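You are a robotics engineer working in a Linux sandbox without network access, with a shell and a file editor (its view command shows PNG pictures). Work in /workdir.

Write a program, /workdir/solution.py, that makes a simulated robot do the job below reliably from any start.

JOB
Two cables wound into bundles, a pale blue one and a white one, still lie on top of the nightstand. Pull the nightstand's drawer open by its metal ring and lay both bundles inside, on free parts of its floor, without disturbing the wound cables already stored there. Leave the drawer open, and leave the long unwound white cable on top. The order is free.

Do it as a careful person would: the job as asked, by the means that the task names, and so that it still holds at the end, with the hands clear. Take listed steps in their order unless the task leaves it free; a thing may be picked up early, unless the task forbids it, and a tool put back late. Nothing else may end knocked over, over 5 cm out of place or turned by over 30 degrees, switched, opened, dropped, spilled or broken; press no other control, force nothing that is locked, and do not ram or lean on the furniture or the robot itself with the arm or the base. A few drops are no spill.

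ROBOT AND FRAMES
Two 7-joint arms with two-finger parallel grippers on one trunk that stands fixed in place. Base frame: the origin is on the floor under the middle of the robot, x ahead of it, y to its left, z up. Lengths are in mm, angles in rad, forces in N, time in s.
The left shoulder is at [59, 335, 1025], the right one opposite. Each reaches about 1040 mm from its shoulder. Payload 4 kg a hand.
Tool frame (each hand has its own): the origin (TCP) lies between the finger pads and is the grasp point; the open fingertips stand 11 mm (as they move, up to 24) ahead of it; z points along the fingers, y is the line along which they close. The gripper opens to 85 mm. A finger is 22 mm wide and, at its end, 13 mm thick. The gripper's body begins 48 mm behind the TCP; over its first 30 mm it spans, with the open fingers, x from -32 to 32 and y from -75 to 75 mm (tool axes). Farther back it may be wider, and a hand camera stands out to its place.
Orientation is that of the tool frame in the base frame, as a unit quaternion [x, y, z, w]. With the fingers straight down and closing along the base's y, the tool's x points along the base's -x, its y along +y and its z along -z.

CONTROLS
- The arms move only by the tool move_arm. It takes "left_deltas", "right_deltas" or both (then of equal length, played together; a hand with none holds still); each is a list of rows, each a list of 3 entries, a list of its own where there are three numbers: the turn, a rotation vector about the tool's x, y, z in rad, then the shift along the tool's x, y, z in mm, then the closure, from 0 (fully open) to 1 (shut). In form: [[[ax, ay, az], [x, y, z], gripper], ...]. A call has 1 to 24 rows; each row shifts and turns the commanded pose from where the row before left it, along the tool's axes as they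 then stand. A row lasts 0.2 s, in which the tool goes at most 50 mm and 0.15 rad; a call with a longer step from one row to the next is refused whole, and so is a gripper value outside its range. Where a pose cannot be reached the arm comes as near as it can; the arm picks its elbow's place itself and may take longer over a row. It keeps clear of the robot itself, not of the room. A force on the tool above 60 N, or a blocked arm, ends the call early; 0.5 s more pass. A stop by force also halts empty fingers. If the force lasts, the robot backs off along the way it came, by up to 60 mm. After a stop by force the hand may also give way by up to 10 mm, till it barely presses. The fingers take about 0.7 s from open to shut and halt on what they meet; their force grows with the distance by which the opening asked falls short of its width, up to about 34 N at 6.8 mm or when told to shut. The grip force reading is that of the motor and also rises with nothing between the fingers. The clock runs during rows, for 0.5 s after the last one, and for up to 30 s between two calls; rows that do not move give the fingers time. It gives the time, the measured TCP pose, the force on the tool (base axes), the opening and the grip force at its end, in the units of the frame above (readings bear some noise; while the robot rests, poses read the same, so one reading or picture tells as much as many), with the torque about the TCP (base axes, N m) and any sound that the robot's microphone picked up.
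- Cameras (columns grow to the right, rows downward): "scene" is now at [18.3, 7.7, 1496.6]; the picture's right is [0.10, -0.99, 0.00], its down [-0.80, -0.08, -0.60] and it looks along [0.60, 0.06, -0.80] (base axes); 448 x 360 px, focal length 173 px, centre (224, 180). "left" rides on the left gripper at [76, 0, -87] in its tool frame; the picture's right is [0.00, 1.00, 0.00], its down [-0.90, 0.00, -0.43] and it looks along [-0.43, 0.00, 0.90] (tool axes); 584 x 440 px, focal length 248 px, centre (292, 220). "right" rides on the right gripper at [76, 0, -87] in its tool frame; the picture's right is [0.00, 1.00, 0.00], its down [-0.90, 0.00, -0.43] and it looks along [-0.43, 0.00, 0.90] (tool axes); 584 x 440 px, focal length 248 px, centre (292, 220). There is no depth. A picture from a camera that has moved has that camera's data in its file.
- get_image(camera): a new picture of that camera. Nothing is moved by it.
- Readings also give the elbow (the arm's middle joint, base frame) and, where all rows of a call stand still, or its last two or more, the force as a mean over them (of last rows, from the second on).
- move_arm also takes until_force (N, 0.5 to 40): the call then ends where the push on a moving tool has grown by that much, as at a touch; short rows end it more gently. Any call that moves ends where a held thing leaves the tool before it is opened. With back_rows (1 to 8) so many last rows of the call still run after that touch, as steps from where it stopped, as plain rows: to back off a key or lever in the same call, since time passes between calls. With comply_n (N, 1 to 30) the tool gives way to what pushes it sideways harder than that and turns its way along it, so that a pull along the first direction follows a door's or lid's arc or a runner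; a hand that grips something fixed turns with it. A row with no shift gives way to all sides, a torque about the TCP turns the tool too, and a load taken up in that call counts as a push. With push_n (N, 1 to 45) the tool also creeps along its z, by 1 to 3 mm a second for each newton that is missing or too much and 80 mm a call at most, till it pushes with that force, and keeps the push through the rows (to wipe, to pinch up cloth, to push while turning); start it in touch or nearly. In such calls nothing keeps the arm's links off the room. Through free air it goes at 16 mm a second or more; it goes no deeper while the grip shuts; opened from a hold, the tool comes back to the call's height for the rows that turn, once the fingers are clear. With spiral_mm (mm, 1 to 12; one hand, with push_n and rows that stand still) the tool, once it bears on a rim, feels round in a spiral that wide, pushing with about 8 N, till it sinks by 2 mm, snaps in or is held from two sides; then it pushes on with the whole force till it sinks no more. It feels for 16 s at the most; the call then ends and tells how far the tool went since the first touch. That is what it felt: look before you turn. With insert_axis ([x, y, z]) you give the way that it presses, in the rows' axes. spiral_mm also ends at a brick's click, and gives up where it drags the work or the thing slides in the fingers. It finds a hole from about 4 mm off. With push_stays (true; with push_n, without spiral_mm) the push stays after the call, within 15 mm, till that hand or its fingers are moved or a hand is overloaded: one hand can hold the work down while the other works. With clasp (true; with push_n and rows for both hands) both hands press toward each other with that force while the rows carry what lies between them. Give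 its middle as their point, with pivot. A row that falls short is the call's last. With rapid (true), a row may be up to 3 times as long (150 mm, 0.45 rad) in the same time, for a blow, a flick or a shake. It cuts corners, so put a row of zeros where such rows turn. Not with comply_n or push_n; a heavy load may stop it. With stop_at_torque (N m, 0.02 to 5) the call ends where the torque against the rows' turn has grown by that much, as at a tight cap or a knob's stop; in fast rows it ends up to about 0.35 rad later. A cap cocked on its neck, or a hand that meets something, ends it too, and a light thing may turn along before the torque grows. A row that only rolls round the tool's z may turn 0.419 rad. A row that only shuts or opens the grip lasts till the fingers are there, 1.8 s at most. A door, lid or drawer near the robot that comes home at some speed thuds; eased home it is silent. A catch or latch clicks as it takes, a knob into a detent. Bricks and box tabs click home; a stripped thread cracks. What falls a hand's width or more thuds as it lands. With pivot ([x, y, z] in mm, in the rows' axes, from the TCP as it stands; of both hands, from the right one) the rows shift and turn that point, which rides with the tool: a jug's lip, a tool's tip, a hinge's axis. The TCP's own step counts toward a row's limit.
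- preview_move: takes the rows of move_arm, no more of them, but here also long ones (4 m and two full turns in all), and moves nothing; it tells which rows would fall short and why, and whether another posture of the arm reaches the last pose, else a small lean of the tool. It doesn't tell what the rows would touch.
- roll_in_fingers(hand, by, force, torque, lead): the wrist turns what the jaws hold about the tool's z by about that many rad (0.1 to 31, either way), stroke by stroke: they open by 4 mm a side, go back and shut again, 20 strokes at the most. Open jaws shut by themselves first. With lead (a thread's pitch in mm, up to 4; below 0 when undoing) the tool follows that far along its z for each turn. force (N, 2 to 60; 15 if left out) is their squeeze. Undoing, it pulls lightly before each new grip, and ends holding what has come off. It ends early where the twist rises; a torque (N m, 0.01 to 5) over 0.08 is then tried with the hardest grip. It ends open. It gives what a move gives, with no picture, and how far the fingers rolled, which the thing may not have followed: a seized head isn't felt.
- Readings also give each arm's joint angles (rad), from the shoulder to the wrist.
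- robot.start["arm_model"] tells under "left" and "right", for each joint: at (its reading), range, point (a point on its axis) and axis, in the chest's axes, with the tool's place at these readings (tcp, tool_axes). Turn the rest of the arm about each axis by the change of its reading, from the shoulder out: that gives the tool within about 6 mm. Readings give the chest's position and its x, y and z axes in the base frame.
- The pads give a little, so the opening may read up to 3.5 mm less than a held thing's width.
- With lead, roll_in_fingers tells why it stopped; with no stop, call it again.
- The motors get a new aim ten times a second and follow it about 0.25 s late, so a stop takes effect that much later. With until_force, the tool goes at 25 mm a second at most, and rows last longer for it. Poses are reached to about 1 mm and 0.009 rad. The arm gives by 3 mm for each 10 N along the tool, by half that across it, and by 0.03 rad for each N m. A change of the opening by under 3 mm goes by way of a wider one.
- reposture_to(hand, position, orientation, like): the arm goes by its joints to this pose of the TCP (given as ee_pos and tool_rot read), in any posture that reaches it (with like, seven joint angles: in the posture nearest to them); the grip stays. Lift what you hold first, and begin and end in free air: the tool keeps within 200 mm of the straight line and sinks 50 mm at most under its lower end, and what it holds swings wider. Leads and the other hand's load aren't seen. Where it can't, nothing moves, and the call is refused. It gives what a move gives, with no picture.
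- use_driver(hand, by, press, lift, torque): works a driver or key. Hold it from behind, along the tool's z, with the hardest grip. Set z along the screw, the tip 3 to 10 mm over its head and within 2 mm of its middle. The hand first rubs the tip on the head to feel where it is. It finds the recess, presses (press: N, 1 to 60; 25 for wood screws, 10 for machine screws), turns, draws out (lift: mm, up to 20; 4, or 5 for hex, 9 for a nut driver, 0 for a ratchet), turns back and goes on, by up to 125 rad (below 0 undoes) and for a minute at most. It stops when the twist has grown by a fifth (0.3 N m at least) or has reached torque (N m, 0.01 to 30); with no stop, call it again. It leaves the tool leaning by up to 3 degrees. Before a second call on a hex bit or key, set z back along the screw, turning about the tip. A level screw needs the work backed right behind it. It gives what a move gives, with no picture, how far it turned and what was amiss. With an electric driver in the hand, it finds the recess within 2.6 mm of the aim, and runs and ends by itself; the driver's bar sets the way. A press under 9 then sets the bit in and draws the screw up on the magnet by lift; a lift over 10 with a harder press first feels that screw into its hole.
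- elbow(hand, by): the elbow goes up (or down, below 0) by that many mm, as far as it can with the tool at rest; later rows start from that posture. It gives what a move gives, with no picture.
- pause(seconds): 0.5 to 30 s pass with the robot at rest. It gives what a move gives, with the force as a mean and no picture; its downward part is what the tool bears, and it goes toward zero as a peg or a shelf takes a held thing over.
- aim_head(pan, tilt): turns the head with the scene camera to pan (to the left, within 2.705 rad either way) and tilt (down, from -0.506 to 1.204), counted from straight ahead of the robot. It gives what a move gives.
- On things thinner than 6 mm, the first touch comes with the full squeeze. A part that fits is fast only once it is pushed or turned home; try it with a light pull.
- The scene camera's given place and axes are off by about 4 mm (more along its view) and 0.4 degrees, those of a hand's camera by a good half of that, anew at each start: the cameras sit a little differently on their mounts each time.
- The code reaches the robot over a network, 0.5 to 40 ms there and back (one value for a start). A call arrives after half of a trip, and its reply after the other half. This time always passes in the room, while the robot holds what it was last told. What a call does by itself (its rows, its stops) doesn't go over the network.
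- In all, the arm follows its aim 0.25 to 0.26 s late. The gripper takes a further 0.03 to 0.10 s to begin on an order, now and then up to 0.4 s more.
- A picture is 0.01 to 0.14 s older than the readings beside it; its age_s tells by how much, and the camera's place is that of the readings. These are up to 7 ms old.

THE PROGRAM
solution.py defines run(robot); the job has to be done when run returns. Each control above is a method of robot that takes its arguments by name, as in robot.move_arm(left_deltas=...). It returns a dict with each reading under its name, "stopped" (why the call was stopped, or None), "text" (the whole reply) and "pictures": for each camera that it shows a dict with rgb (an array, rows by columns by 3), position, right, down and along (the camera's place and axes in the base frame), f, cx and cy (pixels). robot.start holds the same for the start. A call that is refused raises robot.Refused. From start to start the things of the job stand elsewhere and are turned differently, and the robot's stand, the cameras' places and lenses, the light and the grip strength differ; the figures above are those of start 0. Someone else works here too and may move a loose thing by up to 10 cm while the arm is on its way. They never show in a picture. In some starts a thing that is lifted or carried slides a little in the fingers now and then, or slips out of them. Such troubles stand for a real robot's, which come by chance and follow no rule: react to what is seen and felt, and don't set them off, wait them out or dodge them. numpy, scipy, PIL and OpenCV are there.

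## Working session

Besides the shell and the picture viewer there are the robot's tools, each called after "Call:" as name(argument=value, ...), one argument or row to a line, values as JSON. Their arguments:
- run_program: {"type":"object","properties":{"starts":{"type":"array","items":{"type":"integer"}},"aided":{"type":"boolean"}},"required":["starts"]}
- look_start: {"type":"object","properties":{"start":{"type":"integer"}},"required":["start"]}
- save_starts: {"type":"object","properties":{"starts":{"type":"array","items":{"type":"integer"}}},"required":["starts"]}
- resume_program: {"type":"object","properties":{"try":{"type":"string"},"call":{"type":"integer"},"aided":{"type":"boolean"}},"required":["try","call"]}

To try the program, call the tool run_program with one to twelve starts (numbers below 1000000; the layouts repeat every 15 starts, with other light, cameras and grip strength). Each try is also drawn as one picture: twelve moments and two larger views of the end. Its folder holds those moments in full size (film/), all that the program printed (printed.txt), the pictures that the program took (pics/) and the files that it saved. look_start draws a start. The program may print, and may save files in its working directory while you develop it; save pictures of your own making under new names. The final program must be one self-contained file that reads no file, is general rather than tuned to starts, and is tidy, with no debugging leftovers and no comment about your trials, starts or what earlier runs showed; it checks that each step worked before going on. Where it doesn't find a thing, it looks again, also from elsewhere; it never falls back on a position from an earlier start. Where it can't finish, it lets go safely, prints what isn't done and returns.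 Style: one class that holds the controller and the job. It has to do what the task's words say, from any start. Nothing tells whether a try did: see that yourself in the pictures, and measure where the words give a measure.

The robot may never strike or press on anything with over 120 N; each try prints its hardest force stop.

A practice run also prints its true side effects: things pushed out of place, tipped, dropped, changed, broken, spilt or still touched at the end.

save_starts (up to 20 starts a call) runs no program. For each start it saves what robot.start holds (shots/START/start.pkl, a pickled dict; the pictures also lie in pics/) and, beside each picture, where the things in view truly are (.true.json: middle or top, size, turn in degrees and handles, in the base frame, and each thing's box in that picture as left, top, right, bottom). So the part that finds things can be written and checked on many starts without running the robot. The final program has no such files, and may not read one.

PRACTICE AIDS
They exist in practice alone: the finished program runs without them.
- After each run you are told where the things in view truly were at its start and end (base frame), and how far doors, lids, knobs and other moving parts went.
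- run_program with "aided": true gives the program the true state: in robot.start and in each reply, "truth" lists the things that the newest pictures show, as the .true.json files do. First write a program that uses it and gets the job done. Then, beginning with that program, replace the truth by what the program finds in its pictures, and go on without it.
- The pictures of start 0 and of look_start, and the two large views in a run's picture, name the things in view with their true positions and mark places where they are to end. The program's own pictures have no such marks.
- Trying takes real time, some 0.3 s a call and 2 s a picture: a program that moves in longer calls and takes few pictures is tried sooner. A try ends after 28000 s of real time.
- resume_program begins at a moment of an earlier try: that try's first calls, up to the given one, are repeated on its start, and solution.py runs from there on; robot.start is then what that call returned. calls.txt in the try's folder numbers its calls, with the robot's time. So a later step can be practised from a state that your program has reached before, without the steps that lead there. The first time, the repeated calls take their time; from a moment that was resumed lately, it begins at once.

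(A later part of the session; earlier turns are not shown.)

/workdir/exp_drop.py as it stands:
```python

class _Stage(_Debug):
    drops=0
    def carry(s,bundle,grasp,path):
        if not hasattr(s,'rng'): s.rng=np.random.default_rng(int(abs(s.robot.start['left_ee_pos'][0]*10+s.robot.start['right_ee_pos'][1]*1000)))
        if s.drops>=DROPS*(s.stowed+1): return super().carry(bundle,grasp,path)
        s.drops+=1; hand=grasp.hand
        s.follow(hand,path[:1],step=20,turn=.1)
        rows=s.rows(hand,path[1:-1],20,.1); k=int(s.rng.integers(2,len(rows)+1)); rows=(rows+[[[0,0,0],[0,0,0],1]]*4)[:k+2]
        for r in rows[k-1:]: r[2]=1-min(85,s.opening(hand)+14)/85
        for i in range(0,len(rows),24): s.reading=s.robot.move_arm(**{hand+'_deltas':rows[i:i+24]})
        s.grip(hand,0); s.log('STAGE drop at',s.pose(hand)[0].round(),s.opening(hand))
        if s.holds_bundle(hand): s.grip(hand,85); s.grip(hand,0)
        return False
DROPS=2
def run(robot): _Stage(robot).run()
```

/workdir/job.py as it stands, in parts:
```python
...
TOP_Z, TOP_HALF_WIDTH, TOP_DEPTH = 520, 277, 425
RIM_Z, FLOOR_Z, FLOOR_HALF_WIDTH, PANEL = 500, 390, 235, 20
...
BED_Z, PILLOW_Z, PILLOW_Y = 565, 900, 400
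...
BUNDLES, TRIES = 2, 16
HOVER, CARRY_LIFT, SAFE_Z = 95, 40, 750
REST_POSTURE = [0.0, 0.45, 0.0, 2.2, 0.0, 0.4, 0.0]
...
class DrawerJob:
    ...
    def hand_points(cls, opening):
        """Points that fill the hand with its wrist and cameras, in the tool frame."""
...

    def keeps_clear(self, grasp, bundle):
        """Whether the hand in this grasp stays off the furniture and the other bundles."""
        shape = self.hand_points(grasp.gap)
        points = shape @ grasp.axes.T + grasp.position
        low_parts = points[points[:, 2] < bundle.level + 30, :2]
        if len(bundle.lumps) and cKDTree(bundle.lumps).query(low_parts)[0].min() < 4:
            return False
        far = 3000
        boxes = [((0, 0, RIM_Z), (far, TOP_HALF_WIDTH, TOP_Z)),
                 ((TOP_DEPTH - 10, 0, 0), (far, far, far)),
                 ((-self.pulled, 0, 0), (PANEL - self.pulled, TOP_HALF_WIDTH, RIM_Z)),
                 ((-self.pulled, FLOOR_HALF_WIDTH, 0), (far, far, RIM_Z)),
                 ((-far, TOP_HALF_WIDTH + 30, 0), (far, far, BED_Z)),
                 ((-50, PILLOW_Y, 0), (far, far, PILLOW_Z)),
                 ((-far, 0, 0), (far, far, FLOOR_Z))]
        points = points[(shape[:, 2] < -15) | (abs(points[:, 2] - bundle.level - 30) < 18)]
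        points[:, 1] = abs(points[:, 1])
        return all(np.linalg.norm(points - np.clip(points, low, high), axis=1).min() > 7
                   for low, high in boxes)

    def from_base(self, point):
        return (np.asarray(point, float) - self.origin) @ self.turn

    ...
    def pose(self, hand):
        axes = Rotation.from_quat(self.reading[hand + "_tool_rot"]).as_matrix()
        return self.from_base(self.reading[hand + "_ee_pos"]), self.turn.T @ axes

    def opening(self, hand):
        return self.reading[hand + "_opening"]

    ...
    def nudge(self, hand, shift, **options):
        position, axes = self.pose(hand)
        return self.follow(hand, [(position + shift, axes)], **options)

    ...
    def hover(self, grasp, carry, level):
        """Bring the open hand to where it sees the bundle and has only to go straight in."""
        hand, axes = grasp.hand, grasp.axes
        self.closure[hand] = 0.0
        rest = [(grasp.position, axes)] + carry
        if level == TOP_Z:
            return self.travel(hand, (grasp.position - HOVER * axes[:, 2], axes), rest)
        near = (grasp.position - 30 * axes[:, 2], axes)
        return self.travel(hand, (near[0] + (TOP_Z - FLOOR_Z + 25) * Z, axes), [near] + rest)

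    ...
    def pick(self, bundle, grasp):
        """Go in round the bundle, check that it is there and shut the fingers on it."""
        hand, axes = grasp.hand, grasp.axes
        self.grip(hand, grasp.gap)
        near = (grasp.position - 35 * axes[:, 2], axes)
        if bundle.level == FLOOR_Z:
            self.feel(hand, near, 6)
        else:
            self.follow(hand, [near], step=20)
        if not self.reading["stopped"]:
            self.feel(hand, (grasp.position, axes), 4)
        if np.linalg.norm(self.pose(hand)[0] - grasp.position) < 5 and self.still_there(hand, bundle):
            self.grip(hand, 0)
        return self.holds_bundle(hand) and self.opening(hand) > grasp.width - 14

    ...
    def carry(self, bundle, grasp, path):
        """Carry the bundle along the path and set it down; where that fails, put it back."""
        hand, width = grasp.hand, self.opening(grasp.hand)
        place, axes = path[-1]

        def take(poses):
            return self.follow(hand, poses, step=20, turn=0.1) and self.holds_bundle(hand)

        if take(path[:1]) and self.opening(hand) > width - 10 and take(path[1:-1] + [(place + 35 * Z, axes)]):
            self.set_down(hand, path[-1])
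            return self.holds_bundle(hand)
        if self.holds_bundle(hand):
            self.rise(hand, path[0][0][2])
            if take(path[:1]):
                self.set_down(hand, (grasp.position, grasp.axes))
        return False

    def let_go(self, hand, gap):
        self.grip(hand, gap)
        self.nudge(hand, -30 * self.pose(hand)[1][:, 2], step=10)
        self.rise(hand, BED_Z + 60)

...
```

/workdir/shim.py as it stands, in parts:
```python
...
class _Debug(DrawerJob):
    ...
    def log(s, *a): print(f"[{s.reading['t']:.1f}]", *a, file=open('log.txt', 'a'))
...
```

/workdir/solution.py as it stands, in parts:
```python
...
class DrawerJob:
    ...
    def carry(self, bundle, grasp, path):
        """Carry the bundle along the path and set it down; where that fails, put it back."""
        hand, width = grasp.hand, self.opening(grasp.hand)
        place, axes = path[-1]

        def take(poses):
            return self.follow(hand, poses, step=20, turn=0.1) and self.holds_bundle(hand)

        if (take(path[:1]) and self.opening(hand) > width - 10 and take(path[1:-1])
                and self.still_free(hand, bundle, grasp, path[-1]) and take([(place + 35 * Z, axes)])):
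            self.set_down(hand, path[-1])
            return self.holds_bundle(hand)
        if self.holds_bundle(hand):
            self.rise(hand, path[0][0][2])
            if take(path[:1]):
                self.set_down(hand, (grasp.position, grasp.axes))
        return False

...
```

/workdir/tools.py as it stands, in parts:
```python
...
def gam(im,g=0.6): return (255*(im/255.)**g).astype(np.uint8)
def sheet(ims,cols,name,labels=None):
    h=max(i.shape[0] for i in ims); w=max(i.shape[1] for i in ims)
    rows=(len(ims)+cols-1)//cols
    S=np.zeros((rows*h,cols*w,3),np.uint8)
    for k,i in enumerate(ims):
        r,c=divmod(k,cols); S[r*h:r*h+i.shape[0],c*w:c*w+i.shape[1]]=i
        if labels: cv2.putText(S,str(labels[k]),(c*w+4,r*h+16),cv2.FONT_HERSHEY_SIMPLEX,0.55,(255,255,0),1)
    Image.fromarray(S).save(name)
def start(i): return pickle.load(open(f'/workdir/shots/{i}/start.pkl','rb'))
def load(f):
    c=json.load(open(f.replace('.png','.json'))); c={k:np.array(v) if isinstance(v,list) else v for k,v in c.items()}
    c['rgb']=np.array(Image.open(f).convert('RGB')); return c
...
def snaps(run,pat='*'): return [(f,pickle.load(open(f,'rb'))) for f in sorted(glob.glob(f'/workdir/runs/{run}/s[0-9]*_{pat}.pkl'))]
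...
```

View /workdir/v/a.png

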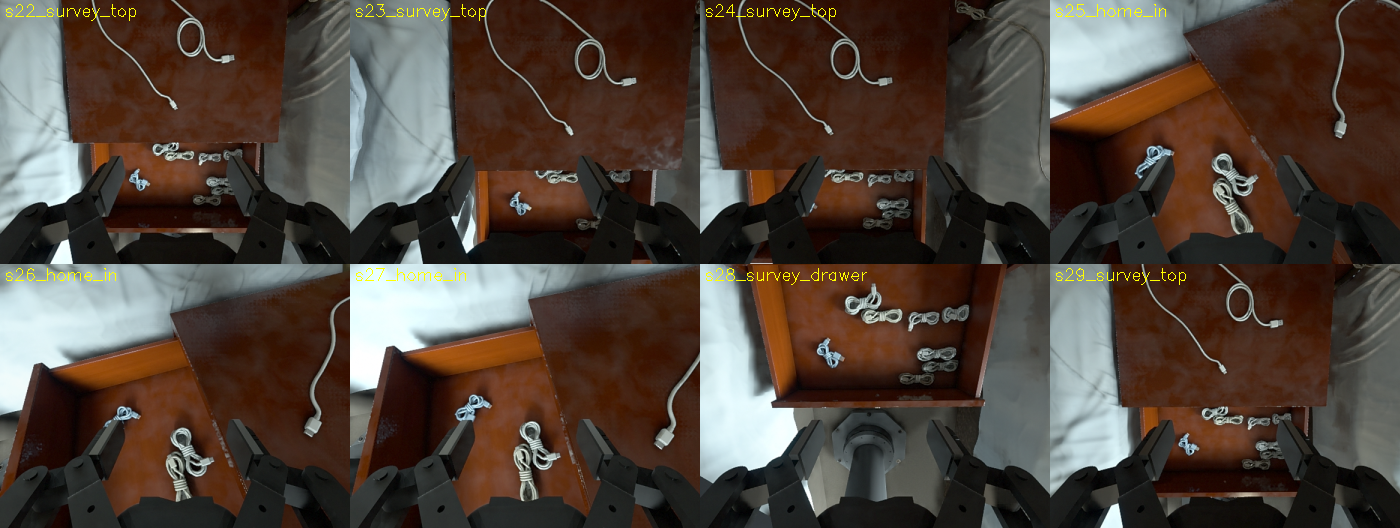

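```bash
cd /workdir && python - <<'E'
s=open('job.py').read()
old=s[s.index('    def keeps_clear('):s.index('    def from_base(')]
new='''    def keeps_clear(self, grasp, bundle):
        """Whether the hand stays off the furniture and the other bundles as it comes to this grasp."""
        shape = self.hand_points(grasp.gap)
        points = shape @ grasp.axes.T + grasp.position
        low_parts = points[points[:, 2] < bundle.level + 30, :2]
        if len(bundle.lumps) and cKDTree(bundle.lumps).query(low_parts)[0].min() < 4:
            return False
        far = 3000
        boxes = [((0, 0, 0), (far, TOP_HALF_WIDTH, TOP_Z)),
                 ((TOP_DEPTH - 10, 0, 0), (far, far, far)),
                 ((-self.pulled, 0, 0), (PANEL - self.pulled, TOP_HALF_WIDTH, RIM_Z)),
                 ((-self.pulled, FLOOR_HALF_WIDTH, 0), (far, far, RIM_Z)),
                 ((-far, TOP_HALF_WIDTH + 30, 0), (far, far, BED_Z)),
                 ((-50, PILLOW_Y, 0), (far, far, PILLOW_Z))]
        points = np.vstack([points, points - APPROACH * grasp.axes[:, 2]])
        points = points[points[:, 2] > bundle.level + 12]
        points[:, 1] = abs(points[:, 1])
        return all(np.linalg.norm(points - np.clip(points, low, high), axis=1).min() > 7
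                   for low, high in boxes)

'''
print(old)
E
python - <<'E'
import glob,re,ast,numpy as np
for d in sorted(glob.glob('/workdir/runs/*/log.txt')):
    L=open(d).read().split('\n'); prev=None; out=[]
    for l in L:
        if 'BUNDLES [(520' in l:
            try: B=ast.literal_eval(l.split('BUNDLES')[1].strip())
            except Exception: continue
            P=[(np.array(b[1]),b[3]) for b in B]
            if prev:
                for p,w in P:
                    if w:
                        dd=min(np.linalg.norm(p-q) for q in prev)
                        if dd>20: out.append((l.split(']')[0][1:],round(dd)))
            prev=(prev or [])+[p for p,w in P]
        if 'THERE False' in l: out.append('NOTTHERE')
    if out: print(d.split('/')[-2],out[:6])
E
```

```text
    def keeps_clear(self, grasp, bundle):
        """Whether the hand in this grasp stays off the furniture and the other bundles."""
        shape = self.hand_points(grasp.gap)
        points = shape @ grasp.axes.T + grasp.position
        low_parts = points[points[:, 2] < bundle.level + 30, :2]
        if len(bundle.lumps) and cKDTree(bundle.lumps).query(low_parts)[0].min() < 4:
            return False
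        far = 3000
        boxes = [((0, 0, RIM_Z), (far, TOP_HALF_WIDTH, TOP_Z)),
                 ((TOP_DEPTH - 10, 0, 0), (far, far, far)),
                 ((-self.pulled, 0, 0), (PANEL - self.pulled, TOP_HALF_WIDTH, RIM_Z)),
                 ((-self.pulled, FLOOR_HALF_WIDTH, 0), (far, far, RIM_Z)),
                 ((-far, TOP_HALF_WIDTH + 30, 0), (far, far, BED_Z)),
                 ((-50, PILLOW_Y, 0), (far, far, PILLOW_Z)),
                 ((-far, 0, 0), (far, far, FLOOR_Z))]
        points = points[(shape[:, 2] < -15) | (abs(points[:, 2] - bundle.level - 30) < 18)]
        points[:, 1] = abs(points[:, 1])
        return all(np.linalg.norm(points - np.clip(points, low, high), axis=1).min() > 7
                   for low, high in boxes)


010_start14 [('67.7', 32)]
011_start106 [('90.3', 45)]
020_start210 [('70.1', 25)]
020_start214 [('104.5', 273)]
020_start220 [('68.9', 38)]
023_start210 [('92.8', 20)]
023_start214 [('215.5', 54), ('241.5', 35)]
023_start216 [('87.4', 46), ('269.1', 104)]
023_start217 [('96.2', 25)]
023_start222 [('96.8', 44)]
```

```bash
cd /workdir && for r in 010_start14 011_start106 020_start210 020_start214 020_start220; do echo == $r; grep "BUNDLES \[(520" runs/$r/log.txt | cut -c1-150; done
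```

```text
== 010_start14
[64.1] BUNDLES [(520, [502.0, 573.0], 2945, True, True), (520, [678.0, 504.0], 3401, True, True)]
[67.7] BUNDLES [(520, [500.0, 574.0], 2665, True, True), (520, [652.0, 486.0], 1346, True, True)]
[93.9] BUNDLES [(520, [678.0, 504.0], 3429, True, True)]
[98.3] BUNDLES [(520, [677.0, 503.0], 3207, True, True)]
== 011_start106
[63.8] BUNDLES [(520, [774.0, 249.0], 3234, True, True), (520, [783.0, -48.0], 3571, True, True)]
[68.3] BUNDLES [(520, [775.0, 251.0], 2782, True, True)]
[90.3] BUNDLES [(520, [779.0, 204.0], 3140, True, True), (520, [782.0, -48.0], 3556, True, True)]
[93.6] BUNDLES [(520, [780.0, 203.0], 2734, True, True)]
[122.0] BUNDLES [(520, [783.0, -48.0], 3558, True, True)]
[130.4] BUNDLES [(520, [784.0, -44.0], 3283, True, True)]
== 020_start210
[62.6] BUNDLES [(520, [836.0, 153.0], 2772, True, True), (520, [855.0, -58.0], 3368, True, True)]
[66.9] BUNDLES [(520, [833.0, 155.0], 2649, True, True), (520, [847.0, -59.0], 3919, True, True)]
[70.1] BUNDLES [(520, [833.0, 155.0], 2669, True, True), (520, [822.0, -60.0], 1718, True, True)]
[95.8] BUNDLES [(520, [855.0, -57.0], 3340, True, True)]
[105.1] BUNDLES [(520, [859.0, -53.0], 3639, True, True)]
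== 020_start214
[69.5] BUNDLES [(520, [772.0, 72.0], 2895, True, True), (520, [836.0, -101.0], 3377, True, True)]
[73.6] BUNDLES [(520, [771.0, 73.0], 2550, True, True), (520, [835.0, -99.0], 3499, True, True)]
[100.6] BUNDLES [(520, [836.0, -101.0], 3352, True, True)]
[104.5] BUNDLES [(520, [839.0, -103.0], 3330, True, True), (520, [1050.0, -270.0], 1027, True, True)]
[107.1] BUNDLES [(520, [839.0, -104.0], 3313, True, True), (520, [1049.0, -271.0], 878, True, True)]
== 020_start220
[65.1] BUNDLES [(520, [702.0, 149.0], 3294, True, True), (520, [800.0, -83.0], 3576, True, True)]
[68.9] BUNDLES [(520, [701.0, 149.0], 2931, True, True), (520, [790.0, -46.0], 972, True, True)]
[95.3] BUNDLES [(520, [799.0, -85.0], 3610, True, True)]
[104.4] BUNDLES [(520, [801.0, -82.0], 3680, True, True)]
```

```bash
cd /workdir && ls shots/0 shots/0/pics; python - <<'E'
import glob,re,ast,json,numpy as np
def truth(i):
    T={}
    for f in glob.glob(f'/workdir/shots/{i}/**/*.true.json',recursive=True):
        j=json.load(open(f))
        for t in (j if isinstance(j,list) else j.get('things',[])): T[t['name']]=t
    return T
T=truth(0); print({k:v.get('middle') for k,v in T.items()})
for d in sorted(glob.glob('/workdir/runs/*/log.txt')):
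    n=int(d.split('/')[-2].split('start')[1]); T=truth(n%15)
    Q=np.array([t['middle'][:2] for t in T.values() if 'middle' in t and 520<t['middle'][2]<545])
    for l in open(d):
        if 'BUNDLES [(520' in l:
            try: B=ast.literal_eval(l.split('BUNDLES')[1].strip())
            except Exception: break
            e=[round(np.linalg.norm(Q-b[1],axis=1).min()) for b in B]
            if max(e)>15 : print(d.split('/')[-2],e,len(Q))
            break
E
```

```text
shots/0:
pics
start.pkl

shots/0/pics:
000_left.json
000_left.png
000_left.true.json
000_right.json
000_right.png
000_right.true.json
000_scene.json
000_scene.png
000_scene.true.json
{'nightstand drawer': None, 'wound cable': None, 'handset': None, 'nightstand drawer ring': None}Traceback (most recent call last):
  File "<stdin>", line 16, in <module>
ValueError: operands could not be broadcast together with shapes (0,) (2,) 
```

```bash
cd /workdir && python - <<'E'
import glob,re,ast,json,numpy as np
def truth(i):
    T=[]
    for f in glob.glob(f'/workdir/shots/{i}/pics/*.true.json'):
        j=json.load(open(f)); T+=(j if isinstance(j,list) else j.get('things',[]))
    return T
T=truth(0); print(T[1])
key=[k for k in T[1] if 'middle' in k or 'pos' in k][0]
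n_ok=0
for d in sorted(glob.glob('/workdir/runs/*/log.txt')):
    n=int(d.split('/')[-2].split('start')[1]); T=truth(n%15)
    Q=np.array([t[key][:2] for t in T if key in t and 520<t[key][2]<545])
    for l in open(d):
        if 'BUNDLES [(520' in l:
            try: B=ast.literal_eval(l.split('BUNDLES')[1].strip())
            except Exception: break
            if not len(Q): print(d,'no truth'); break
            e=[round(np.linalg.norm(Q-b[1],axis=1).min()) for b in B]
            if max(e)>15 : print(d.split('/')[-2],e,len(Q))
            else: n_ok+=1
            break
print(n_ok)
E
```

```text
{'name': 'wound cable', 'centre': [833.0, 158.0, 529.0], 'size': [74.0, 52.0, 21.0], 'yaw': -129.0, 'tilt': 10, 'foot_top_z': [513.0, 545.0], 'box': [208, 165, 218, 174]}Traceback (most recent call last):
  File "<stdin>", line 8, in <module>
IndexError: list index out of range
```

```bash
cd /workdir && python - <<'E'
import glob,re,ast,json,numpy as np
def truth(i):
    T=[]
    for f in glob.glob(f'/workdir/shots/{i}/pics/*.true.json'):
        j=json.load(open(f)); T+=(j if isinstance(j,list) else j.get('things',[]))
    return T
key='centre'; n_ok=0
for d in sorted(glob.glob('/workdir/runs/*/log.txt')):
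    n=int(d.split('/')[-2].split('start')[1]); T=truth(n%15)
    Q=np.array([t[key][:2] for t in T if key in t and 520<t[key][2]<545])
    for l in open(d):
        if 'BUNDLES [(520' in l:
            try: B=ast.literal_eval(l.split('BUNDLES')[1].strip())
            except Exception: break
            if not len(Q): print(d,'no truth'); break
            e=[round(np.linalg.norm(Q-b[1],axis=1).min()) for b in B]
            if max(e)>15 : print(d.split('/')[-2],e,len(Q))
            else: n_ok+=1
            break
print(n_ok)
E
```

```text
39
```

```bash
cd /workdir && python - <<'E'
s=open('job.py').read()
def rep(a,b):
    global s
    assert s.count(a)==1,(a,s.count(a)); s=s.replace(a,b)
rep('''        """Whether the hand in this grasp stays off the furniture and the other bundles."""''',
    '''        """Whether the hand stays off the furniture and the other bundles as it takes this grasp."""''')
rep("boxes = [((0, 0, RIM_Z), (far, TOP_HALF_WIDTH, TOP_Z)),","boxes = [((0, 0, 0), (far, TOP_HALF_WIDTH, TOP_Z)),")
rep('''        points[:, 1] = abs(points[:, 1])
        return all(''','''        points = np.vstack([points, points - APPROACH * grasp.axes[:, 2]])
        points[:, 1] = abs(points[:, 1])
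        return all(''')
rep("HOVER, CARRY_LIFT, SAFE_Z = 95, 40, 750","HOVER, APPROACH, CARRY_LIFT, SAFE_Z = 95, 35, 40, 750")
rep("near = (grasp.position - 30 * axes[:, 2], axes)","near = (grasp.position - APPROACH * axes[:, 2], axes)")
rep("near = (grasp.position - 35 * axes[:, 2], axes)","near = (grasp.position - APPROACH * axes[:, 2], axes)")
rep("self.nudge(hand, -30 * self.pose(hand)[1][:, 2], step=10)","self.nudge(hand, -APPROACH * self.pose(hand)[1][:, 2], step=10)")
rep('''        if take(path[:1]) and self.opening(hand) > width - 10 and take(path[1:-1] + [(place + 35 * Z, axes)]):
''','''        if (take(path[:1]) and self.opening(hand) > width - 10
                and take(path[1:-1] + [(place + APPROACH * Z, axes)])):
''')
open('job.py','w').write(s)
E
cat > exp_move.py <<'E'

class _Move(_Stage):
    """The first k looks at each bundle show it displaced, as if it was moved after look k."""
    def stow_bundles(s):
        s.rng=np.random.default_rng(int(abs(s.robot.start['left_ee_pos'][0]*10+s.robot.start['right_ee_pos'][1]*1000)))
        s.armed=-1; super().stow_bundles()
    def home_in(s,bundle):
        if s.armed<s.stowed and bundle.level==TOP_Z:
            s.armed=s.stowed; s.fake=int(s.rng.integers(0,3))*5//2
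            for _ in range(50):
                a=s.rng.uniform(0,6.28); s.off=s.rng.uniform(20,100)*np.array([np.cos(a),np.sin(a)]); c=bundle.centre+s.off
                if 40<c[0]<300 and abs(c[1])<230: break
            s.log('STAGE move',s.off.round(),'looks',s.fake); bundle=s.displace(bundle)
        r=super().home_in(bundle); s.fake=0; return r
    def displace(s,b):
        b=SimpleNamespace(**vars(b)); b.points=b.points+s.off; b.centre=b.centre+s.off; return b
    fake=0
    def bundles(s,chart):
        r=super().bundles(chart)
        if s.fake>0: s.fake-=1; r=[s.displace(b) for b in r]
        return r
DROPS=1
def run(robot): _Move(robot).run()
E
cat job.py shim.py exp_drop.py exp_move.py > solution.py; python -c "import solution"
```

```text
(no output)
```

Call:
run_program(
  starts=[14,210,214,216,217,222,211,218],
  aided=true,
)

```text
start 14: the program ran to its end; ended at 275 s after 181 calls; force stops 0; side effects: none; picture: runs/024_start14/film.png
truly, at the start (base frame, mm): nightstand drawer middle [671.0, 602.0, 419.0], slid to 0.0 (shut 0.0, open 300.0); wound cable middle [500.0, 578.0, 529.0], turned -160.0 degrees; wound cable middle [673.0, 508.0, 534.0], turned -148.0 degrees; small plug middle [611.0, 546.0, 523.0], turned 168.0 degrees; nightstand drawer ring middle [535.0, 466.0, 435.0], turned to 0.0 degrees (shut 0.0, open 100.0); handset cord middle [711.0, -255.0, 559.0]; handset middle [842.0, -44.0, 606.0], turned -45.0 degrees; wide plug middle [788.0, 531.0, 524.0], turned -126.0 degrees; charging cable middle [721.0, 693.0, 523.0]
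truly, at the end (base frame, mm): nightstand drawer middle [470.0, 401.0, 419.0], slid to 284.0 (shut 0.0, open 300.0); wound cable middle [348.0, 466.0, 399.0], turned -4.0 degrees; nightstand drawer top [456.0, 387.0, 390.0], turned -45.0 degrees; wound cable middle [413.0, 364.0, 404.0], turned -166.0 degrees; handset cord middle [711.0, -255.0, 559.0]; small plug middle [611.0, 546.0, 523.0], turned 168.0 degrees; nightstand drawer ring middle [335.0, 265.0, 435.0], turned to 0.0 degrees (shut 0.0, open 100.0); wound cable middle [516.0, 422.0, 400.0], turned -53.0 degrees
truly, parts that move: nightstand drawer slides from 0 (shut) to 300 (open) mm: 0 at the start, 0 to 284 on the way, 284 at the end; nightstand drawer ring turns from 0 (shut) to 100 (open) degrees: 0 at the start, 0 to 57.4 on the way, 0 at the end; wall bed lamp switch turns from -4 (shut) to 4 (open) degrees: -4.5 at the start, -4.5 to -4.5 on the way, -4.5 at the end; window bed lamp switch turns from -4 (shut) to 4 (open) degrees: -4.5 at the start, -4.5 to -4.5 on the way, -4.5 at the end; night light switch turns from -4 (shut) to 4 (open) degrees: -4.5 at the start, -4.5 to -4.5 on the way, -4.5 at the end
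The drawer is open by 286 mm.
A bundle is laid in the drawer.
A bundle is laid in the drawer.
Done: both bundles lie in the open drawer.

start 210: the program ran to its end; ended at 226 s after 161 calls; force stops 0; side effects: hank was dropped, not set down; picture: runs/024_start210/film.png
truly, at the start (base frame, mm): nightstand drawer middle [950.0, 50.0, 419.0], slid to 0.0 (shut 0.0, open 300.0); wound cable middle [833.0, 158.0, 529.0], turned -129.0 degrees; wound cable middle [853.0, -48.0, 534.0], turned 176.0 degrees; handset middle [614.0, -527.0, 606.0], turned -90.0 degrees
truly, at the end (base frame, mm): nightstand drawer middle [666.0, 50.0, 419.0], slid to 283.8 (shut 0.0, open 300.0); wound cable middle [612.0, 170.0, 399.0], turned -106.0 degrees; nightstand drawer top [646.0, 50.0, 390.0], turned -90.0 degrees; wound cable middle [707.0, -36.0, 404.0], turned -27.0 degrees; handset middle [614.0, -527.0, 606.0], turned -90.0 degrees; star key middle [573.0, -584.0, 585.0], slid to -0.0 (shut 0.0, open 2.0); handset cord middle [372.0, -583.0, 559.0]; seven key middle [597.0, -584.0, 585.0], slid to -0.0 (shut 0.0, open 2.0); zero key middle [573.0, -606.0, 585.0], slid to -0.0 (shut 0.0, open 2.0); four key middle [621.0, -584.0, 585.0], slid to -0.0 (shut 0.0, open 2.0); eight key middle [597.0, -606.0, 585.0], slid to -0.0 (shut 0.0, open 2.0); telephone middle [615.0, -575.0, 571.0], turned -90.0 degrees; hash key middle [573.0, -628.0, 585.0], slid to -0.0 (shut 0.0, open 2.0); one key middle [645.0, -584.0, 585.0], slid to -0.0 (shut 0.0, open 2.0); five key middle [621.0, -606.0, 585.0], slid to -0.0 (shut 0.0, open 2.0); nine key middle [597.0, -628.0, 585.0], slid to -0.0 (shut 0.0, open 2.0)
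truly, parts that move: nightstand drawer slides from 0 (shut) to 300 (open) mm: 0 at the start, 0 to 283.8 on the way, 283.8 at the end; one key slides from 0 (shut) to 2 (open) mm: -0 at the start, -0 to -0 on the way, -0 at the end; nightstand drawer ring turns from 0 (shut) to 100 (open) degrees: 0 at the start, 0 to 56 on the way, 0.3 at the end; wall bed lamp switch turns from -4 (shut) to 4 (open) degrees: -4.5 at the start, -4.5 to -4.5 on the way, -4.5 at the end; room light switch turns from -4 (shut) to 4 (open) degrees: 4.5 at the start, 4.5 to 4.5 on the way, 4.5 at the end; window bed lamp switch turns from -4 (shut) to 4 (open) degrees: -4.5 at the start, -4.5 to -4.5 on the way, -4.5 at the end; hall light switch turns from -4 (shut) to 4 (open) degrees: 4.5 at the start, 4.5 to 4.5 on the way, 4.5 at the end; night light switch turns from -4 (shut) to 4 (open) degrees: -4.5 at the start, -4.5 to -4.5 on the way, -4.5 at the end
The drawer is open by 286 mm.
A bundle is laid in the drawer.
Not done: a bundle has fallen into the drawer and could not be laid anew.

start 214: the program ran to its end; ended at 228 s after 143 calls; force stops 0; side effects: none; picture: runs/024_start214/film.png
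truly, at the start (base frame, mm): nightstand drawer middle [900.0, 0.0, 419.0], slid to 0.0 (shut 0.0, open 300.0); wound cable middle [772.0, 77.0, 529.0], turned -156.0 degrees; wound cable middle [834.0, -105.0, 534.0], turned -68.0 degrees; handset middle [564.0, -577.0, 606.0], turned -90.0 degrees
truly, at the end (base frame, mm): nightstand drawer middle [617.0, 0.0, 419.0], slid to 282.8 (shut 0.0, open 300.0); wound cable middle [531.0, 136.0, 399.0], turned -55.0 degrees; nightstand drawer top [597.0, 0.0, 390.0], turned -90.0 degrees; wound cable middle [642.0, 101.0, 404.0], turned -17.0 degrees; handset middle [564.0, -577.0, 606.0], turned -90.0 degrees; star key middle [523.0, -634.0, 585.0], slid to -0.0 (shut 0.0, open 2.0); seven key middle [547.0, -634.0, 585.0], slid to -0.0 (shut 0.0, open 2.0); four key middle [571.0, -634.0, 585.0], slid to -0.0 (shut 0.0, open 2.0); telephone middle [565.0, -625.0, 571.0], turned -90.0 degrees; zero key middle [523.0, -656.0, 585.0], slid to -0.0 (shut 0.0, open 2.0); one key middle [595.0, -634.0, 585.0], slid to -0.0 (shut 0.0, open 2.0); eight key middle [547.0, -656.0, 585.0], slid to -0.0 (shut 0.0, open 2.0); handset cord middle [322.0, -633.0, 559.0]; five key middle [571.0, -656.0, 585.0], slid to -0.0 (shut 0.0, open 2.0); hash key middle [523.0, -678.0, 585.0], slid to -0.0 (shut 0.0, open 2.0); two key middle [595.0, -656.0, 585.0], slid to -0.0 (shut 0.0, open 2.0)
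truly, parts that move: nightstand drawer slides from 0 (shut) to 300 (open) mm: 0 at the start, 0 to 282.8 on the way, 282.8 at the end; one key slides from 0 (shut) to 2 (open) mm: -0 at the start, -0 to -0 on the way, -0 at the end; room light switch turns from -4 (shut) to 4 (open) degrees: 4.5 at the start, 4.5 to 4.5 on the way, 4.5 at the end; nightstand drawer ring turns from 0 (shut) to 100 (open) degrees: 0 at the start, 0 to 59.9 on the way, -0 at the end; hall light switch turns from -4 (shut) to 4 (open) degrees: 4.5 at the start, 4.5 to 4.5 on the way, 4.5 at the end; please clean switch turns from -4 (shut) to 4 (open) degrees: -4.5 at the start, -4.5 to -4.5 on the way, -4.5 at the end; do not disturb switch turns from -4 (shut) to 4 (open) degrees: -4.5 at the start, -4.5 to -4.5 on the way, -4.5 at the end; star key slides from 0 (shut) to 2 (open) mm: -0 at the start, -0 to -0 on the way, -0 at the end
The drawer is open by 286 mm.
A bundle is laid in the drawer.
A bundle is laid in the drawer.
Done: both bundles lie in the open drawer.

start 216: the program ran to its end; ended at 321 s after 212 calls; force stops 0; side effects: none; picture: runs/024_start216/film.png
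truly, at the start (base frame, mm): nightstand drawer middle [850.0, 51.0, 419.0], slid to 0.0 (shut 0.0, open 300.0); wound cable middle [724.0, 252.0, 529.0], turned -85.0 degrees; wound cable middle [735.0, -47.0, 534.0], turned -143.0 degrees; small plug middle [768.0, 54.0, 523.0], turned 123.0 degrees; handset middle [514.0, -527.0, 606.0], turned -90.0 degrees; wide plug middle [883.0, -82.0, 524.0], turned -171.0 degrees; nightstand drawer ring middle [658.0, 51.0, 435.0], turned to 0.0 degrees (shut 0.0, open 100.0); telephone line middle [819.0, -429.0, 544.0]
truly, at the end (base frame, mm): nightstand drawer middle [567.0, 51.0, 419.0], slid to 282.9 (shut 0.0, open 300.0); wound cable middle [472.0, 185.0, 399.0], turned -88.0 degrees; nightstand drawer top [547.0, 51.0, 390.0], turned -90.0 degrees; wound cable middle [560.0, 170.0, 404.0], turned -132.0 degrees; handset middle [514.0, -527.0, 606.0], turned -90.0 degrees; star key middle [473.0, -584.0, 585.0], slid to -0.0 (shut 0.0, open 2.0); seven key middle [497.0, -584.0, 585.0], slid to -0.0 (shut 0.0, open 2.0); four key middle [521.0, -584.0, 585.0], slid to -0.0 (shut 0.0, open 2.0); telephone middle [515.0, -575.0, 571.0], turned -90.0 degrees; one key middle [545.0, -584.0, 585.0], slid to -0.0 (shut 0.0, open 2.0); zero key middle [473.0, -606.0, 585.0], slid to -0.0 (shut 0.0, open 2.0); eight key middle [497.0, -606.0, 585.0], slid to -0.0 (shut 0.0, open 2.0); five key middle [521.0, -606.0, 585.0], slid to -0.0 (shut 0.0, open 2.0); two key middle [545.0, -606.0, 585.0], slid to -0.0 (shut 0.0, open 2.0); hash key middle [473.0, -628.0, 585.0], slid to -0.0 (shut 0.0, open 2.0); nine key middle [497.0, -628.0, 585.0], slid to -0.0 (shut 0.0, open 2.0)
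truly, parts that move: nightstand drawer slides from 0 (shut) to 300 (open) mm: 0 at the start, 0 to 282.9 on the way, 282.9 at the end; nightstand drawer ring turns from 0 (shut) to 100 (open) degrees: 0 at the start, 0 to 53.1 on the way, 0 at the end; room light switch turns from -4 (shut) to 4 (open) degrees: 4.5 at the start, 4.5 to 4.5 on the way, 4.5 at the end; hall light switch turns from -4 (shut) to 4 (open) degrees: 4.5 at the start, 4.5 to 4.5 on the way, 4.5 at the end; please clean switch turns from -4 (shut) to 4 (open) degrees: -4.5 at the start, -4.5 to -4.5 on the way, -4.5 at the end; do not disturb switch turns from -4 (shut) to 4 (open) degrees: -4.5 at the start, -4.5 to -4.5 on the way, -4.5 at the end; star key slides from 0 (shut) to 2 (open) mm: -0 at the start, -0 to -0 on the way, -0 at the end; seven key slides from 0 (shut) to 2 (open) mm: -0 at the start, -0 to -0 on the way, -0 at the end
The drawer is open by 286 mm.
A bundle is laid in the drawer.
A bundle is laid in the drawer.
Done: both bundles lie in the open drawer.

start 217: the program ran to its end; ended at 382 s after 230 calls; force stops 0; side effects: hank was dropped, not set down; picture: runs/024_start217/film.png
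truly, at the start (base frame, mm): nightstand drawer middle [900.0, -50.0, 419.0], slid to 0.0 (shut 0.0, open 300.0); wound cable middle [740.0, 14.0, 529.0], turned -97.0 degrees; wound cable middle [761.0, -126.0, 534.0], turned -124.0 degrees; nightstand drawer ring middle [708.0, -50.0, 435.0], turned to 0.0 degrees (shut 0.0, open 100.0); small plug middle [818.0, -47.0, 523.0], turned 123.0 degrees; handset middle [564.0, -627.0, 606.0], turned -90.0 degrees
truly, at the end (base frame, mm): nightstand drawer middle [616.0, -50.0, 419.0], slid to 283.9 (shut 0.0, open 300.0); wound cable middle [537.0, 150.0, 399.0], turned 76.0 degrees; nightstand drawer top [596.0, -50.0, 390.0], turned -90.0 degrees; wound cable middle [636.0, 65.0, 404.0], turned 164.0 degrees; handset middle [564.0, -627.0, 606.0], turned -90.0 degrees; star key middle [523.0, -684.0, 585.0], slid to -0.0 (shut 0.0, open 2.0); seven key middle [547.0, -684.0, 585.0], slid to -0.0 (shut 0.0, open 2.0); four key middle [571.0, -684.0, 585.0], slid to -0.0 (shut 0.0, open 2.0); telephone middle [565.0, -675.0, 571.0], turned -90.0 degrees; zero key middle [523.0, -706.0, 585.0], slid to -0.0 (shut 0.0, open 2.0); one key middle [595.0, -684.0, 585.0], slid to -0.0 (shut 0.0, open 2.0); eight key middle [547.0, -706.0, 585.0], slid to -0.0 (shut 0.0, open 2.0); handset cord middle [322.0, -683.0, 559.0]; five key middle [571.0, -706.0, 585.0], slid to -0.0 (shut 0.0, open 2.0)
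truly, parts that move: nightstand drawer slides from 0 (shut) to 300 (open) mm: 0 at the start, 0 to 283.9 on the way, 283.9 at the end; nightstand drawer ring turns from 0 (shut) to 100 (open) degrees: 0 at the start, 0 to 57.6 on the way, -0 at the end; room light switch turns from -4 (shut) to 4 (open) degrees: 4.5 at the start, 4.5 to 4.5 on the way, 4.5 at the end; hall light switch turns from -4 (shut) to 4 (open) degrees: 4.5 at the start, 4.5 to 4.5 on the way, 4.5 at the end; wall bed lamp switch turns from -4 (shut) to 4 (open) degrees: -4.5 at the start, -4.5 to -4.5 on the way, -4.5 at the end; please clean switch turns from -4 (shut) to 4 (open) degrees: -4.5 at the start, -4.5 to -4.5 on the way, -4.5 at the end; window bed lamp switch turns from -4 (shut) to 4 (open) degrees: -4.5 at the start, -4.5 to -4.5 on the way, -4.5 at the end; night light switch turns from -4 (shut) to 4 (open) degrees: -4.5 at the start, -4.5 to -4.5 on the way, -4.5 at the end
The drawer is open by 287 mm.
A bundle is laid in the drawer.
Not done: a bundle has fallen into the drawer and could not be laid anew.

start 222: the program ran to its end; ended at 275 s after 158 calls; force stops 0; side effects: none; picture: runs/024_start222/film.png
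truly, at the start (base frame, mm): nightstand drawer middle [950.0, -49.0, 419.0], slid to 0.0 (shut 0.0, open 300.0); wound cable middle [805.0, 157.0, 529.0], turned -174.0 degrees; wound cable middle [815.0, -126.0, 534.0], turned -136.0 degrees; handset middle [614.0, -627.0, 606.0], turned -90.0 degrees
truly, at the end (base frame, mm): nightstand drawer middle [666.0, -49.0, 419.0], slid to 283.7 (shut 0.0, open 300.0); wound cable middle [645.0, 74.0, 399.0], turned 64.0 degrees; nightstand drawer top [646.0, -49.0, 390.0], turned -90.0 degrees; wound cable middle [616.0, -71.0, 404.0], turned -55.0 degrees; handset middle [614.0, -627.0, 606.0], turned -90.0 degrees; star key middle [573.0, -684.0, 585.0], slid to -0.0 (shut 0.0, open 2.0); handset cord middle [372.0, -683.0, 559.0]; seven key middle [597.0, -684.0, 585.0], slid to -0.0 (shut 0.0, open 2.0)
truly, parts that move: nightstand drawer slides from 0 (shut) to 300 (open) mm: 0 at the start, 0 to 283.7 on the way, 283.7 at the end; room light switch turns from -4 (shut) to 4 (open) degrees: 4.5 at the start, 4.5 to 4.5 on the way, 4.5 at the end; hall light switch turns from -4 (shut) to 4 (open) degrees: 4.5 at the start, 4.5 to 4.5 on the way, 4.5 at the end; nightstand drawer ring turns from 0 (shut) to 100 (open) degrees: 0 at the start, 0 to 62.4 on the way, -0 at the end; please clean switch turns from -4 (shut) to 4 (open) degrees: -4.5 at the start, -4.5 to -4.5 on the way, -4.5 at the end; do not disturb switch turns from -4 (shut) to 4 (open) degrees: -4.5 at the start, -4.5 to -4.5 on the way, -4.5 at the end; star key slides from 0 (shut) to 2 (open) mm: -0 at the start, -0 to -0 on the way, -0 at the end; seven key slides from 0 (shut) to 2 (open) mm: -0 at the start, -0 to -0 on the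 way, -0 at the end
The drawer is open by 285 mm.
A bundle is laid in the drawer.
A bundle is laid in the drawer.
Done: both bundles lie in the open drawer.

start 211: the program ran to its end; ended at 271 s after 169 calls; force stops 0; side effects: hank was dropped, not set down; picture: runs/024_start211/film.png
truly, at the start (base frame, mm): nightstand drawer middle [900.0, 50.0, 419.0], slid to 0.0 (shut 0.0, open 300.0); wound cable middle [778.0, 248.0, 529.0], turned 92.0 degrees; wound cable middle [789.0, -46.0, 534.0], turned 65.0 degrees; nightstand drawer ring middle [708.0, 50.0, 435.0], turned to 0.0 degrees (shut 0.0, open 100.0); small plug middle [818.0, 53.0, 523.0], turned 123.0 degrees; handset middle [564.0, -527.0, 606.0], turned -90.0 degrees
truly, at the end (base frame, mm): nightstand drawer middle [614.0, 50.0, 419.0], slid to 285.6 (shut 0.0, open 300.0); wound cable middle [714.0, 227.0, 399.0], turned 127.0 degrees; nightstand drawer top [594.0, 50.0, 390.0], turned -90.0 degrees; wound cable middle [567.0, 121.0, 404.0], turned 91.0 degrees; handset middle [564.0, -527.0, 606.0], turned -90.0 degrees; star key middle [523.0, -584.0, 585.0], slid to -0.0 (shut 0.0, open 2.0); seven key middle [547.0, -584.0, 585.0], slid to -0.0 (shut 0.0, open 2.0); four key middle [571.0, -584.0, 585.0], slid to -0.0 (shut 0.0, open 2.0); zero key middle [523.0, -606.0, 585.0], slid to -0.0 (shut 0.0, open 2.0); telephone middle [565.0, -575.0, 571.0], turned -90.0 degrees; eight key middle [547.0, -606.0, 585.0], slid to -0.0 (shut 0.0, open 2.0); one key middle [595.0, -584.0, 585.0], slid to -0.0 (shut 0.0, open 2.0); five key middle [571.0, -606.0, 585.0], slid to -0.0 (shut 0.0, open 2.0); hash key middle [523.0, -628.0, 585.0], slid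 to -0.0 (shut 0.0, open 2.0); handset cord middle [322.0, -583.0, 559.0]; nine key middle [547.0, -628.0, 585.0], slid to -0.0 (shut 0.0, open 2.0)
truly, parts that move: nightstand drawer slides from 0 (shut) to 300 (open) mm: 0 at the start, 0 to 285.6 on the way, 285.6 at the end; nightstand drawer ring turns from 0 (shut) to 100 (open) degrees: 0 at the start, 0 to 54.3 on the way, 0.2 at the end; room light switch turns from -4 (shut) to 4 (open) degrees: 4.5 at the start, 4.5 to 4.5 on the way, 4.5 at the end; wall bed lamp switch turns from -4 (shut) to 4 (open) degrees: -4.5 at the start, -4.5 to -4.5 on the way, -4.5 at the end; hall light switch turns from -4 (shut) to 4 (open) degrees: 4.5 at the start, 4.5 to 4.5 on the way, 4.5 at the end; window bed lamp switch turns from -4 (shut) to 4 (open) degrees: -4.5 at the start, -4.5 to -4.5 on the way, -4.5 at the end; night light switch turns from -4 (shut) to 4 (open) degrees: -4.5 at the start, -4.5 to -4.5 on the way, -4.5 at the end; please clean switch turns from -4 (shut) to 4 (open) degrees: -4.5 at the start, -4.5 to -4.5 on the way, -4.5 at the end
The drawer is open by 287 mm.
A bundle is laid in the drawer.
Not done: a bundle has fallen into the drawer and could not be laid anew.

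start 218: the program ran to its end; ended at 311 s after 143 calls; force stops 0; side effects: cable plug c was pushed out of place; hank was dropped, not set down; picture: runs/024_start218/film.png
truly, at the start (base frame, mm): nightstand drawer middle [850.0, 0.0, 419.0], slid to 0.0 (shut 0.0, open 300.0); wound cable middle [707.0, 234.0, 529.0], turned -37.0 degrees; wound cable middle [767.0, -57.0, 534.0], turned -1.0 degrees; handset middle [514.0, -577.0, 606.0], turned -90.0 degrees; nightstand drawer ring middle [658.0, 0.0, 435.0], turned to 0.0 degrees (shut 0.0, open 100.0); wide plug middle [883.0, -132.0, 524.0], turned -171.0 degrees; telephone line middle [819.0, -479.0, 544.0]; telephone middle [515.0, -625.0, 571.0], turned -90.0 degrees
truly, at the end (base frame, mm): nightstand drawer middle [568.0, 0.0, 419.0], slid to 281.6 (shut 0.0, open 300.0); wound cable middle [453.0, 191.0, 399.0], turned -118.0 degrees; nightstand drawer top [548.0, 0.0, 390.0], turned -90.0 degrees; wound cable middle [551.0, 121.0, 404.0], turned 7.0 degrees; handset middle [514.0, -577.0, 606.0], turned -90.0 degrees; star key middle [473.0, -634.0, 585.0], slid to -0.0 (shut 0.0, open 2.0); seven key middle [497.0, -634.0, 585.0], slid to -0.0 (shut 0.0, open 2.0); four key middle [521.0, -634.0, 585.0], slid to -0.0 (shut 0.0, open 2.0); telephone middle [515.0, -625.0, 571.0], turned -90.0 degrees; one key middle [545.0, -634.0, 585.0], slid to -0.0 (shut 0.0, open 2.0); zero key middle [473.0, -656.0, 585.0], slid to -0.0 (shut 0.0, open 2.0); eight key middle [497.0, -656.0, 585.0], slid to -0.0 (shut 0.0, open 2.0); five key middle [521.0, -656.0, 585.0], slid to -0.0 (shut 0.0, open 2.0); two key middle [545.0, -656.0, 585.0], slid to -0.0 (shut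 0.0, open 2.0); hash key middle [473.0, -678.0, 585.0], slid to -0.0 (shut 0.0, open 2.0); nine key middle [497.0, -678.0, 585.0], slid to -0.0 (shut 0.0, open 2.0)
truly, parts that move: nightstand drawer slides from 0 (shut) to 300 (open) mm: 0 at the start, 0 to 281.6 on the way, 281.6 at the end; nightstand drawer ring turns from 0 (shut) to 100 (open) degrees: 0 at the start, 0 to 58.1 on the way, 0 at the end; room light switch turns from -4 (shut) to 4 (open) degrees: 4.5 at the start, 4.5 to 4.5 on the way, 4.5 at the end; wall bed lamp switch turns from -4 (shut) to 4 (open) degrees: -4.5 at the start, -4.5 to -4.5 on the way, -4.5 at the end; window bed lamp switch turns from -4 (shut) to 4 (open) degrees: -4.5 at the start, -4.5 to -4.5 on the way, -4.5 at the end; hall light switch turns from -4 (shut) to 4 (open) degrees: 4.5 at the start, 4.5 to 4.5 on the way, 4.5 at the end; night light switch turns from -4 (shut) to 4 (open) degrees: -4.5 at the start, -4.5 to -4.5 on the way, -4.5 at the end; please clean switch turns from -4 (shut) to 4 (open) degrees: -4.5 at the start, -4.5 to -4.5 on the way, -4.5 at the end
The drawer is open by 286 mm.
A bundle is laid in the drawer.
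Not done: a bundle has fallen into the drawer and could not be laid anew.
```

```bash
cd /workdir && python brief.py '024_start21[0178]' | cut -c1-200; for r in 210 217 211 218; do echo == $r; grep -A400 "STAGE drop" runs/024_start$r/log.txt | grep "BUNDLES \[(390" | tail -3 | cut -c1-120; done; python - <<'E'
from tools import *
ims=[];lab=[]
for r in (210,217,211,218):
    f,d=snaps(f'024_start{r}','survey_drawer')[-1]; ims.append(gam(d['pic']['rgb'],.75)[:330]); lab.append(r)
sheet(ims,2,'v/a.png',lab)
E
```

```text
== 024_start210
   [48.4] PULLED 286.4
 <move [27. 34.] looks 0>
   73.7 prev0 left [ 65. 105. 540.] head 315 tilt 30 roll 0 gap 85 cost 8.6 | g70.4/36.4 70.4 g0.1/25.4 <drop at [-24. 108. 580.] 0.1>
   99.9 prev0 left [ 22. 74. 538.] head 340 tilt 18 roll 0 gap 85 cost 7.4 | g70.4/36.5 70.4 70.4 70.4(T4.2) <move [ 20. -28.] looks 0>
   138.7 prev0 right [ 78. -105. 547.] head 355 tilt 36 roll -4 gap 53 cost 8.7 | g24.3/37.1 24.3 g0.0/27.6 <drop at [-34. -60. 588.] 0.0>
== 024_start211
   [48.5] PULLED 287.0
 <move [ 25. -16.] looks 2>
   71.2 prev0 left [ 72. 182. 539.] head 0 tilt 12 roll 0 gap 85 cost 6.5 | NOT-THERE
   92.8 prev0 left [ 57. 200. 538.] head 335 tilt 12 roll 0 gap 85 cost 7.7 | g74.4/40.3 74.4 g0.0/33.1 <drop at [-163.  118.  577.] 0.0> <move [16. 51.] looks 5>
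   149.8 prev0 right [ 75. -49. 548.] head 65 tilt 30 roll 4 gap 52 cost 6.8 | NOT-THERE
   185.8 prev8 right [ 60. -98. 548.] head 65 tilt 18 roll 4 gap 49 cost 7.3 | g23.9/40.6 23.9 g0.0/28.9 <drop at [-129.   77.  590.] 0.0>
   232.0 prev8 left [-105. 52. 412.] head 290 tilt 0 roll 0 gap 65 cost 13.2 | g38.7/40.9 38.7 38.7 38.7(T3.)
== 024_start217
   [49.4] PULLED 287.2
 <move [ 24. -53.] looks 0>
   79.5 prev0 left [ 20. 61. 538.] head 325 tilt 18 roll 0 gap 85 cost 7.5 | g74.5/31.1 74.5 g0.0/25.1 <drop at [-159.  118.  578.] 0.0>
   115.9 prev0 right [-178. 207. 414.] head 90 tilt 18 roll 0 gap 62 cost 10.8 | NOT-THERE
   149.9 prev0 right [-178. 207. 414.] head 90 tilt 18 roll 0 gap 62 cost 12.4 | NOT-THERE
   188.2 prev0 right [-178. 206. 414.] head 90 tilt 18 roll 0 gap 63 cost 15.8 | NOT-THERE
   226.4 prev0 right [-178. 207. 414.] head 90 tilt 18 roll 0 gap 62 cost 16.6 | NOT-THERE <move [87. -2.] looks 5>
   265.0 prev0 right [138. -79. 548.] head 45 tilt 30 roll 4 gap 44 cost 8.1 | NOT-THERE
   297.6 prev8 right [ 45. -83. 546.] head 55 tilt 12 roll 0 gap 53 cost 5.5 | g24.4/30.7 24.4 g0.1/25.1 <drop at [-89. 103. 586.] 0.1>
   343.8 prev8 left [-117. 59. 412.] head 315 tilt 0 roll 0 gap 68 cost 7.4 | g39.3/30.4 39.3 39.3 39.3(T2.6)
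== 024_start218
   [51.2] PULLED 285.6
 <move [ 28. -12.] looks 0>
   83.3 prev0 left [ 41. 232. 538.] head 20 tilt 4 roll -4 gap 85 cost 7.3 | g74.5/22.1 74.5 g0.0/16.8 <drop at [-45. 132. 577.] 0.0> <move [-24.  61.] looks 2>
   232.8 prev0 left [ 64. 11. 550.] head 0 tilt 12 roll 0 gap 54 cost 7.2 | NOT-THERE
   258.3 prev0 right [ 90. -48. 547.] head 0 tilt 13 roll -4 gap 53 cost 9.7 | g24.4/21.8 24.4 g0.1/16.3 <drop at [ 60.  44. 586.] 0.1>
   281.4 prev0 right [101. -15. 543.] head 30 tilt 18 roll 0 gap 77 cost 10.7 | g38.5/21.1 38.0 38.0 38.0(T5.6)
== 210
[185.9] BUNDLES [(390, [713.0, -32.0], 2565, True, False)]
[199.7] BUNDLES [(390, [713.0, -32.0], 2565, True, False)]
[213.4] BUNDLES [(390, [713.0, -32.0], 2565, True, False)]
== 217
[331.8] BUNDLES [(390, [622.0, 10.0], 2764, True, False)]
[340.6] BUNDLES [(390, [625.0, 11.0], 2747, True, False)]
[372.9] BUNDLES [(390, [633.0, 60.0], 3537, True, True)]
== 211
[130.9] BUNDLES [(390, [712.0, 227.0], 2731, True, True)]
[221.9] BUNDLES [(390, [611.0, 84.0], 3087, True, False)]
[262.9] BUNDLES [(390, [559.0, 119.0], 3274, True, True)]
== 218
[195.1] BUNDLES [(390, [453.0, 181.0], 2684, True, True)]
[215.1] BUNDLES [(390, [458.0, 188.0], 2545, True, True)]
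[304.3] BUNDLES [(390, [542.0, 127.0], 3446, True, True)]
```

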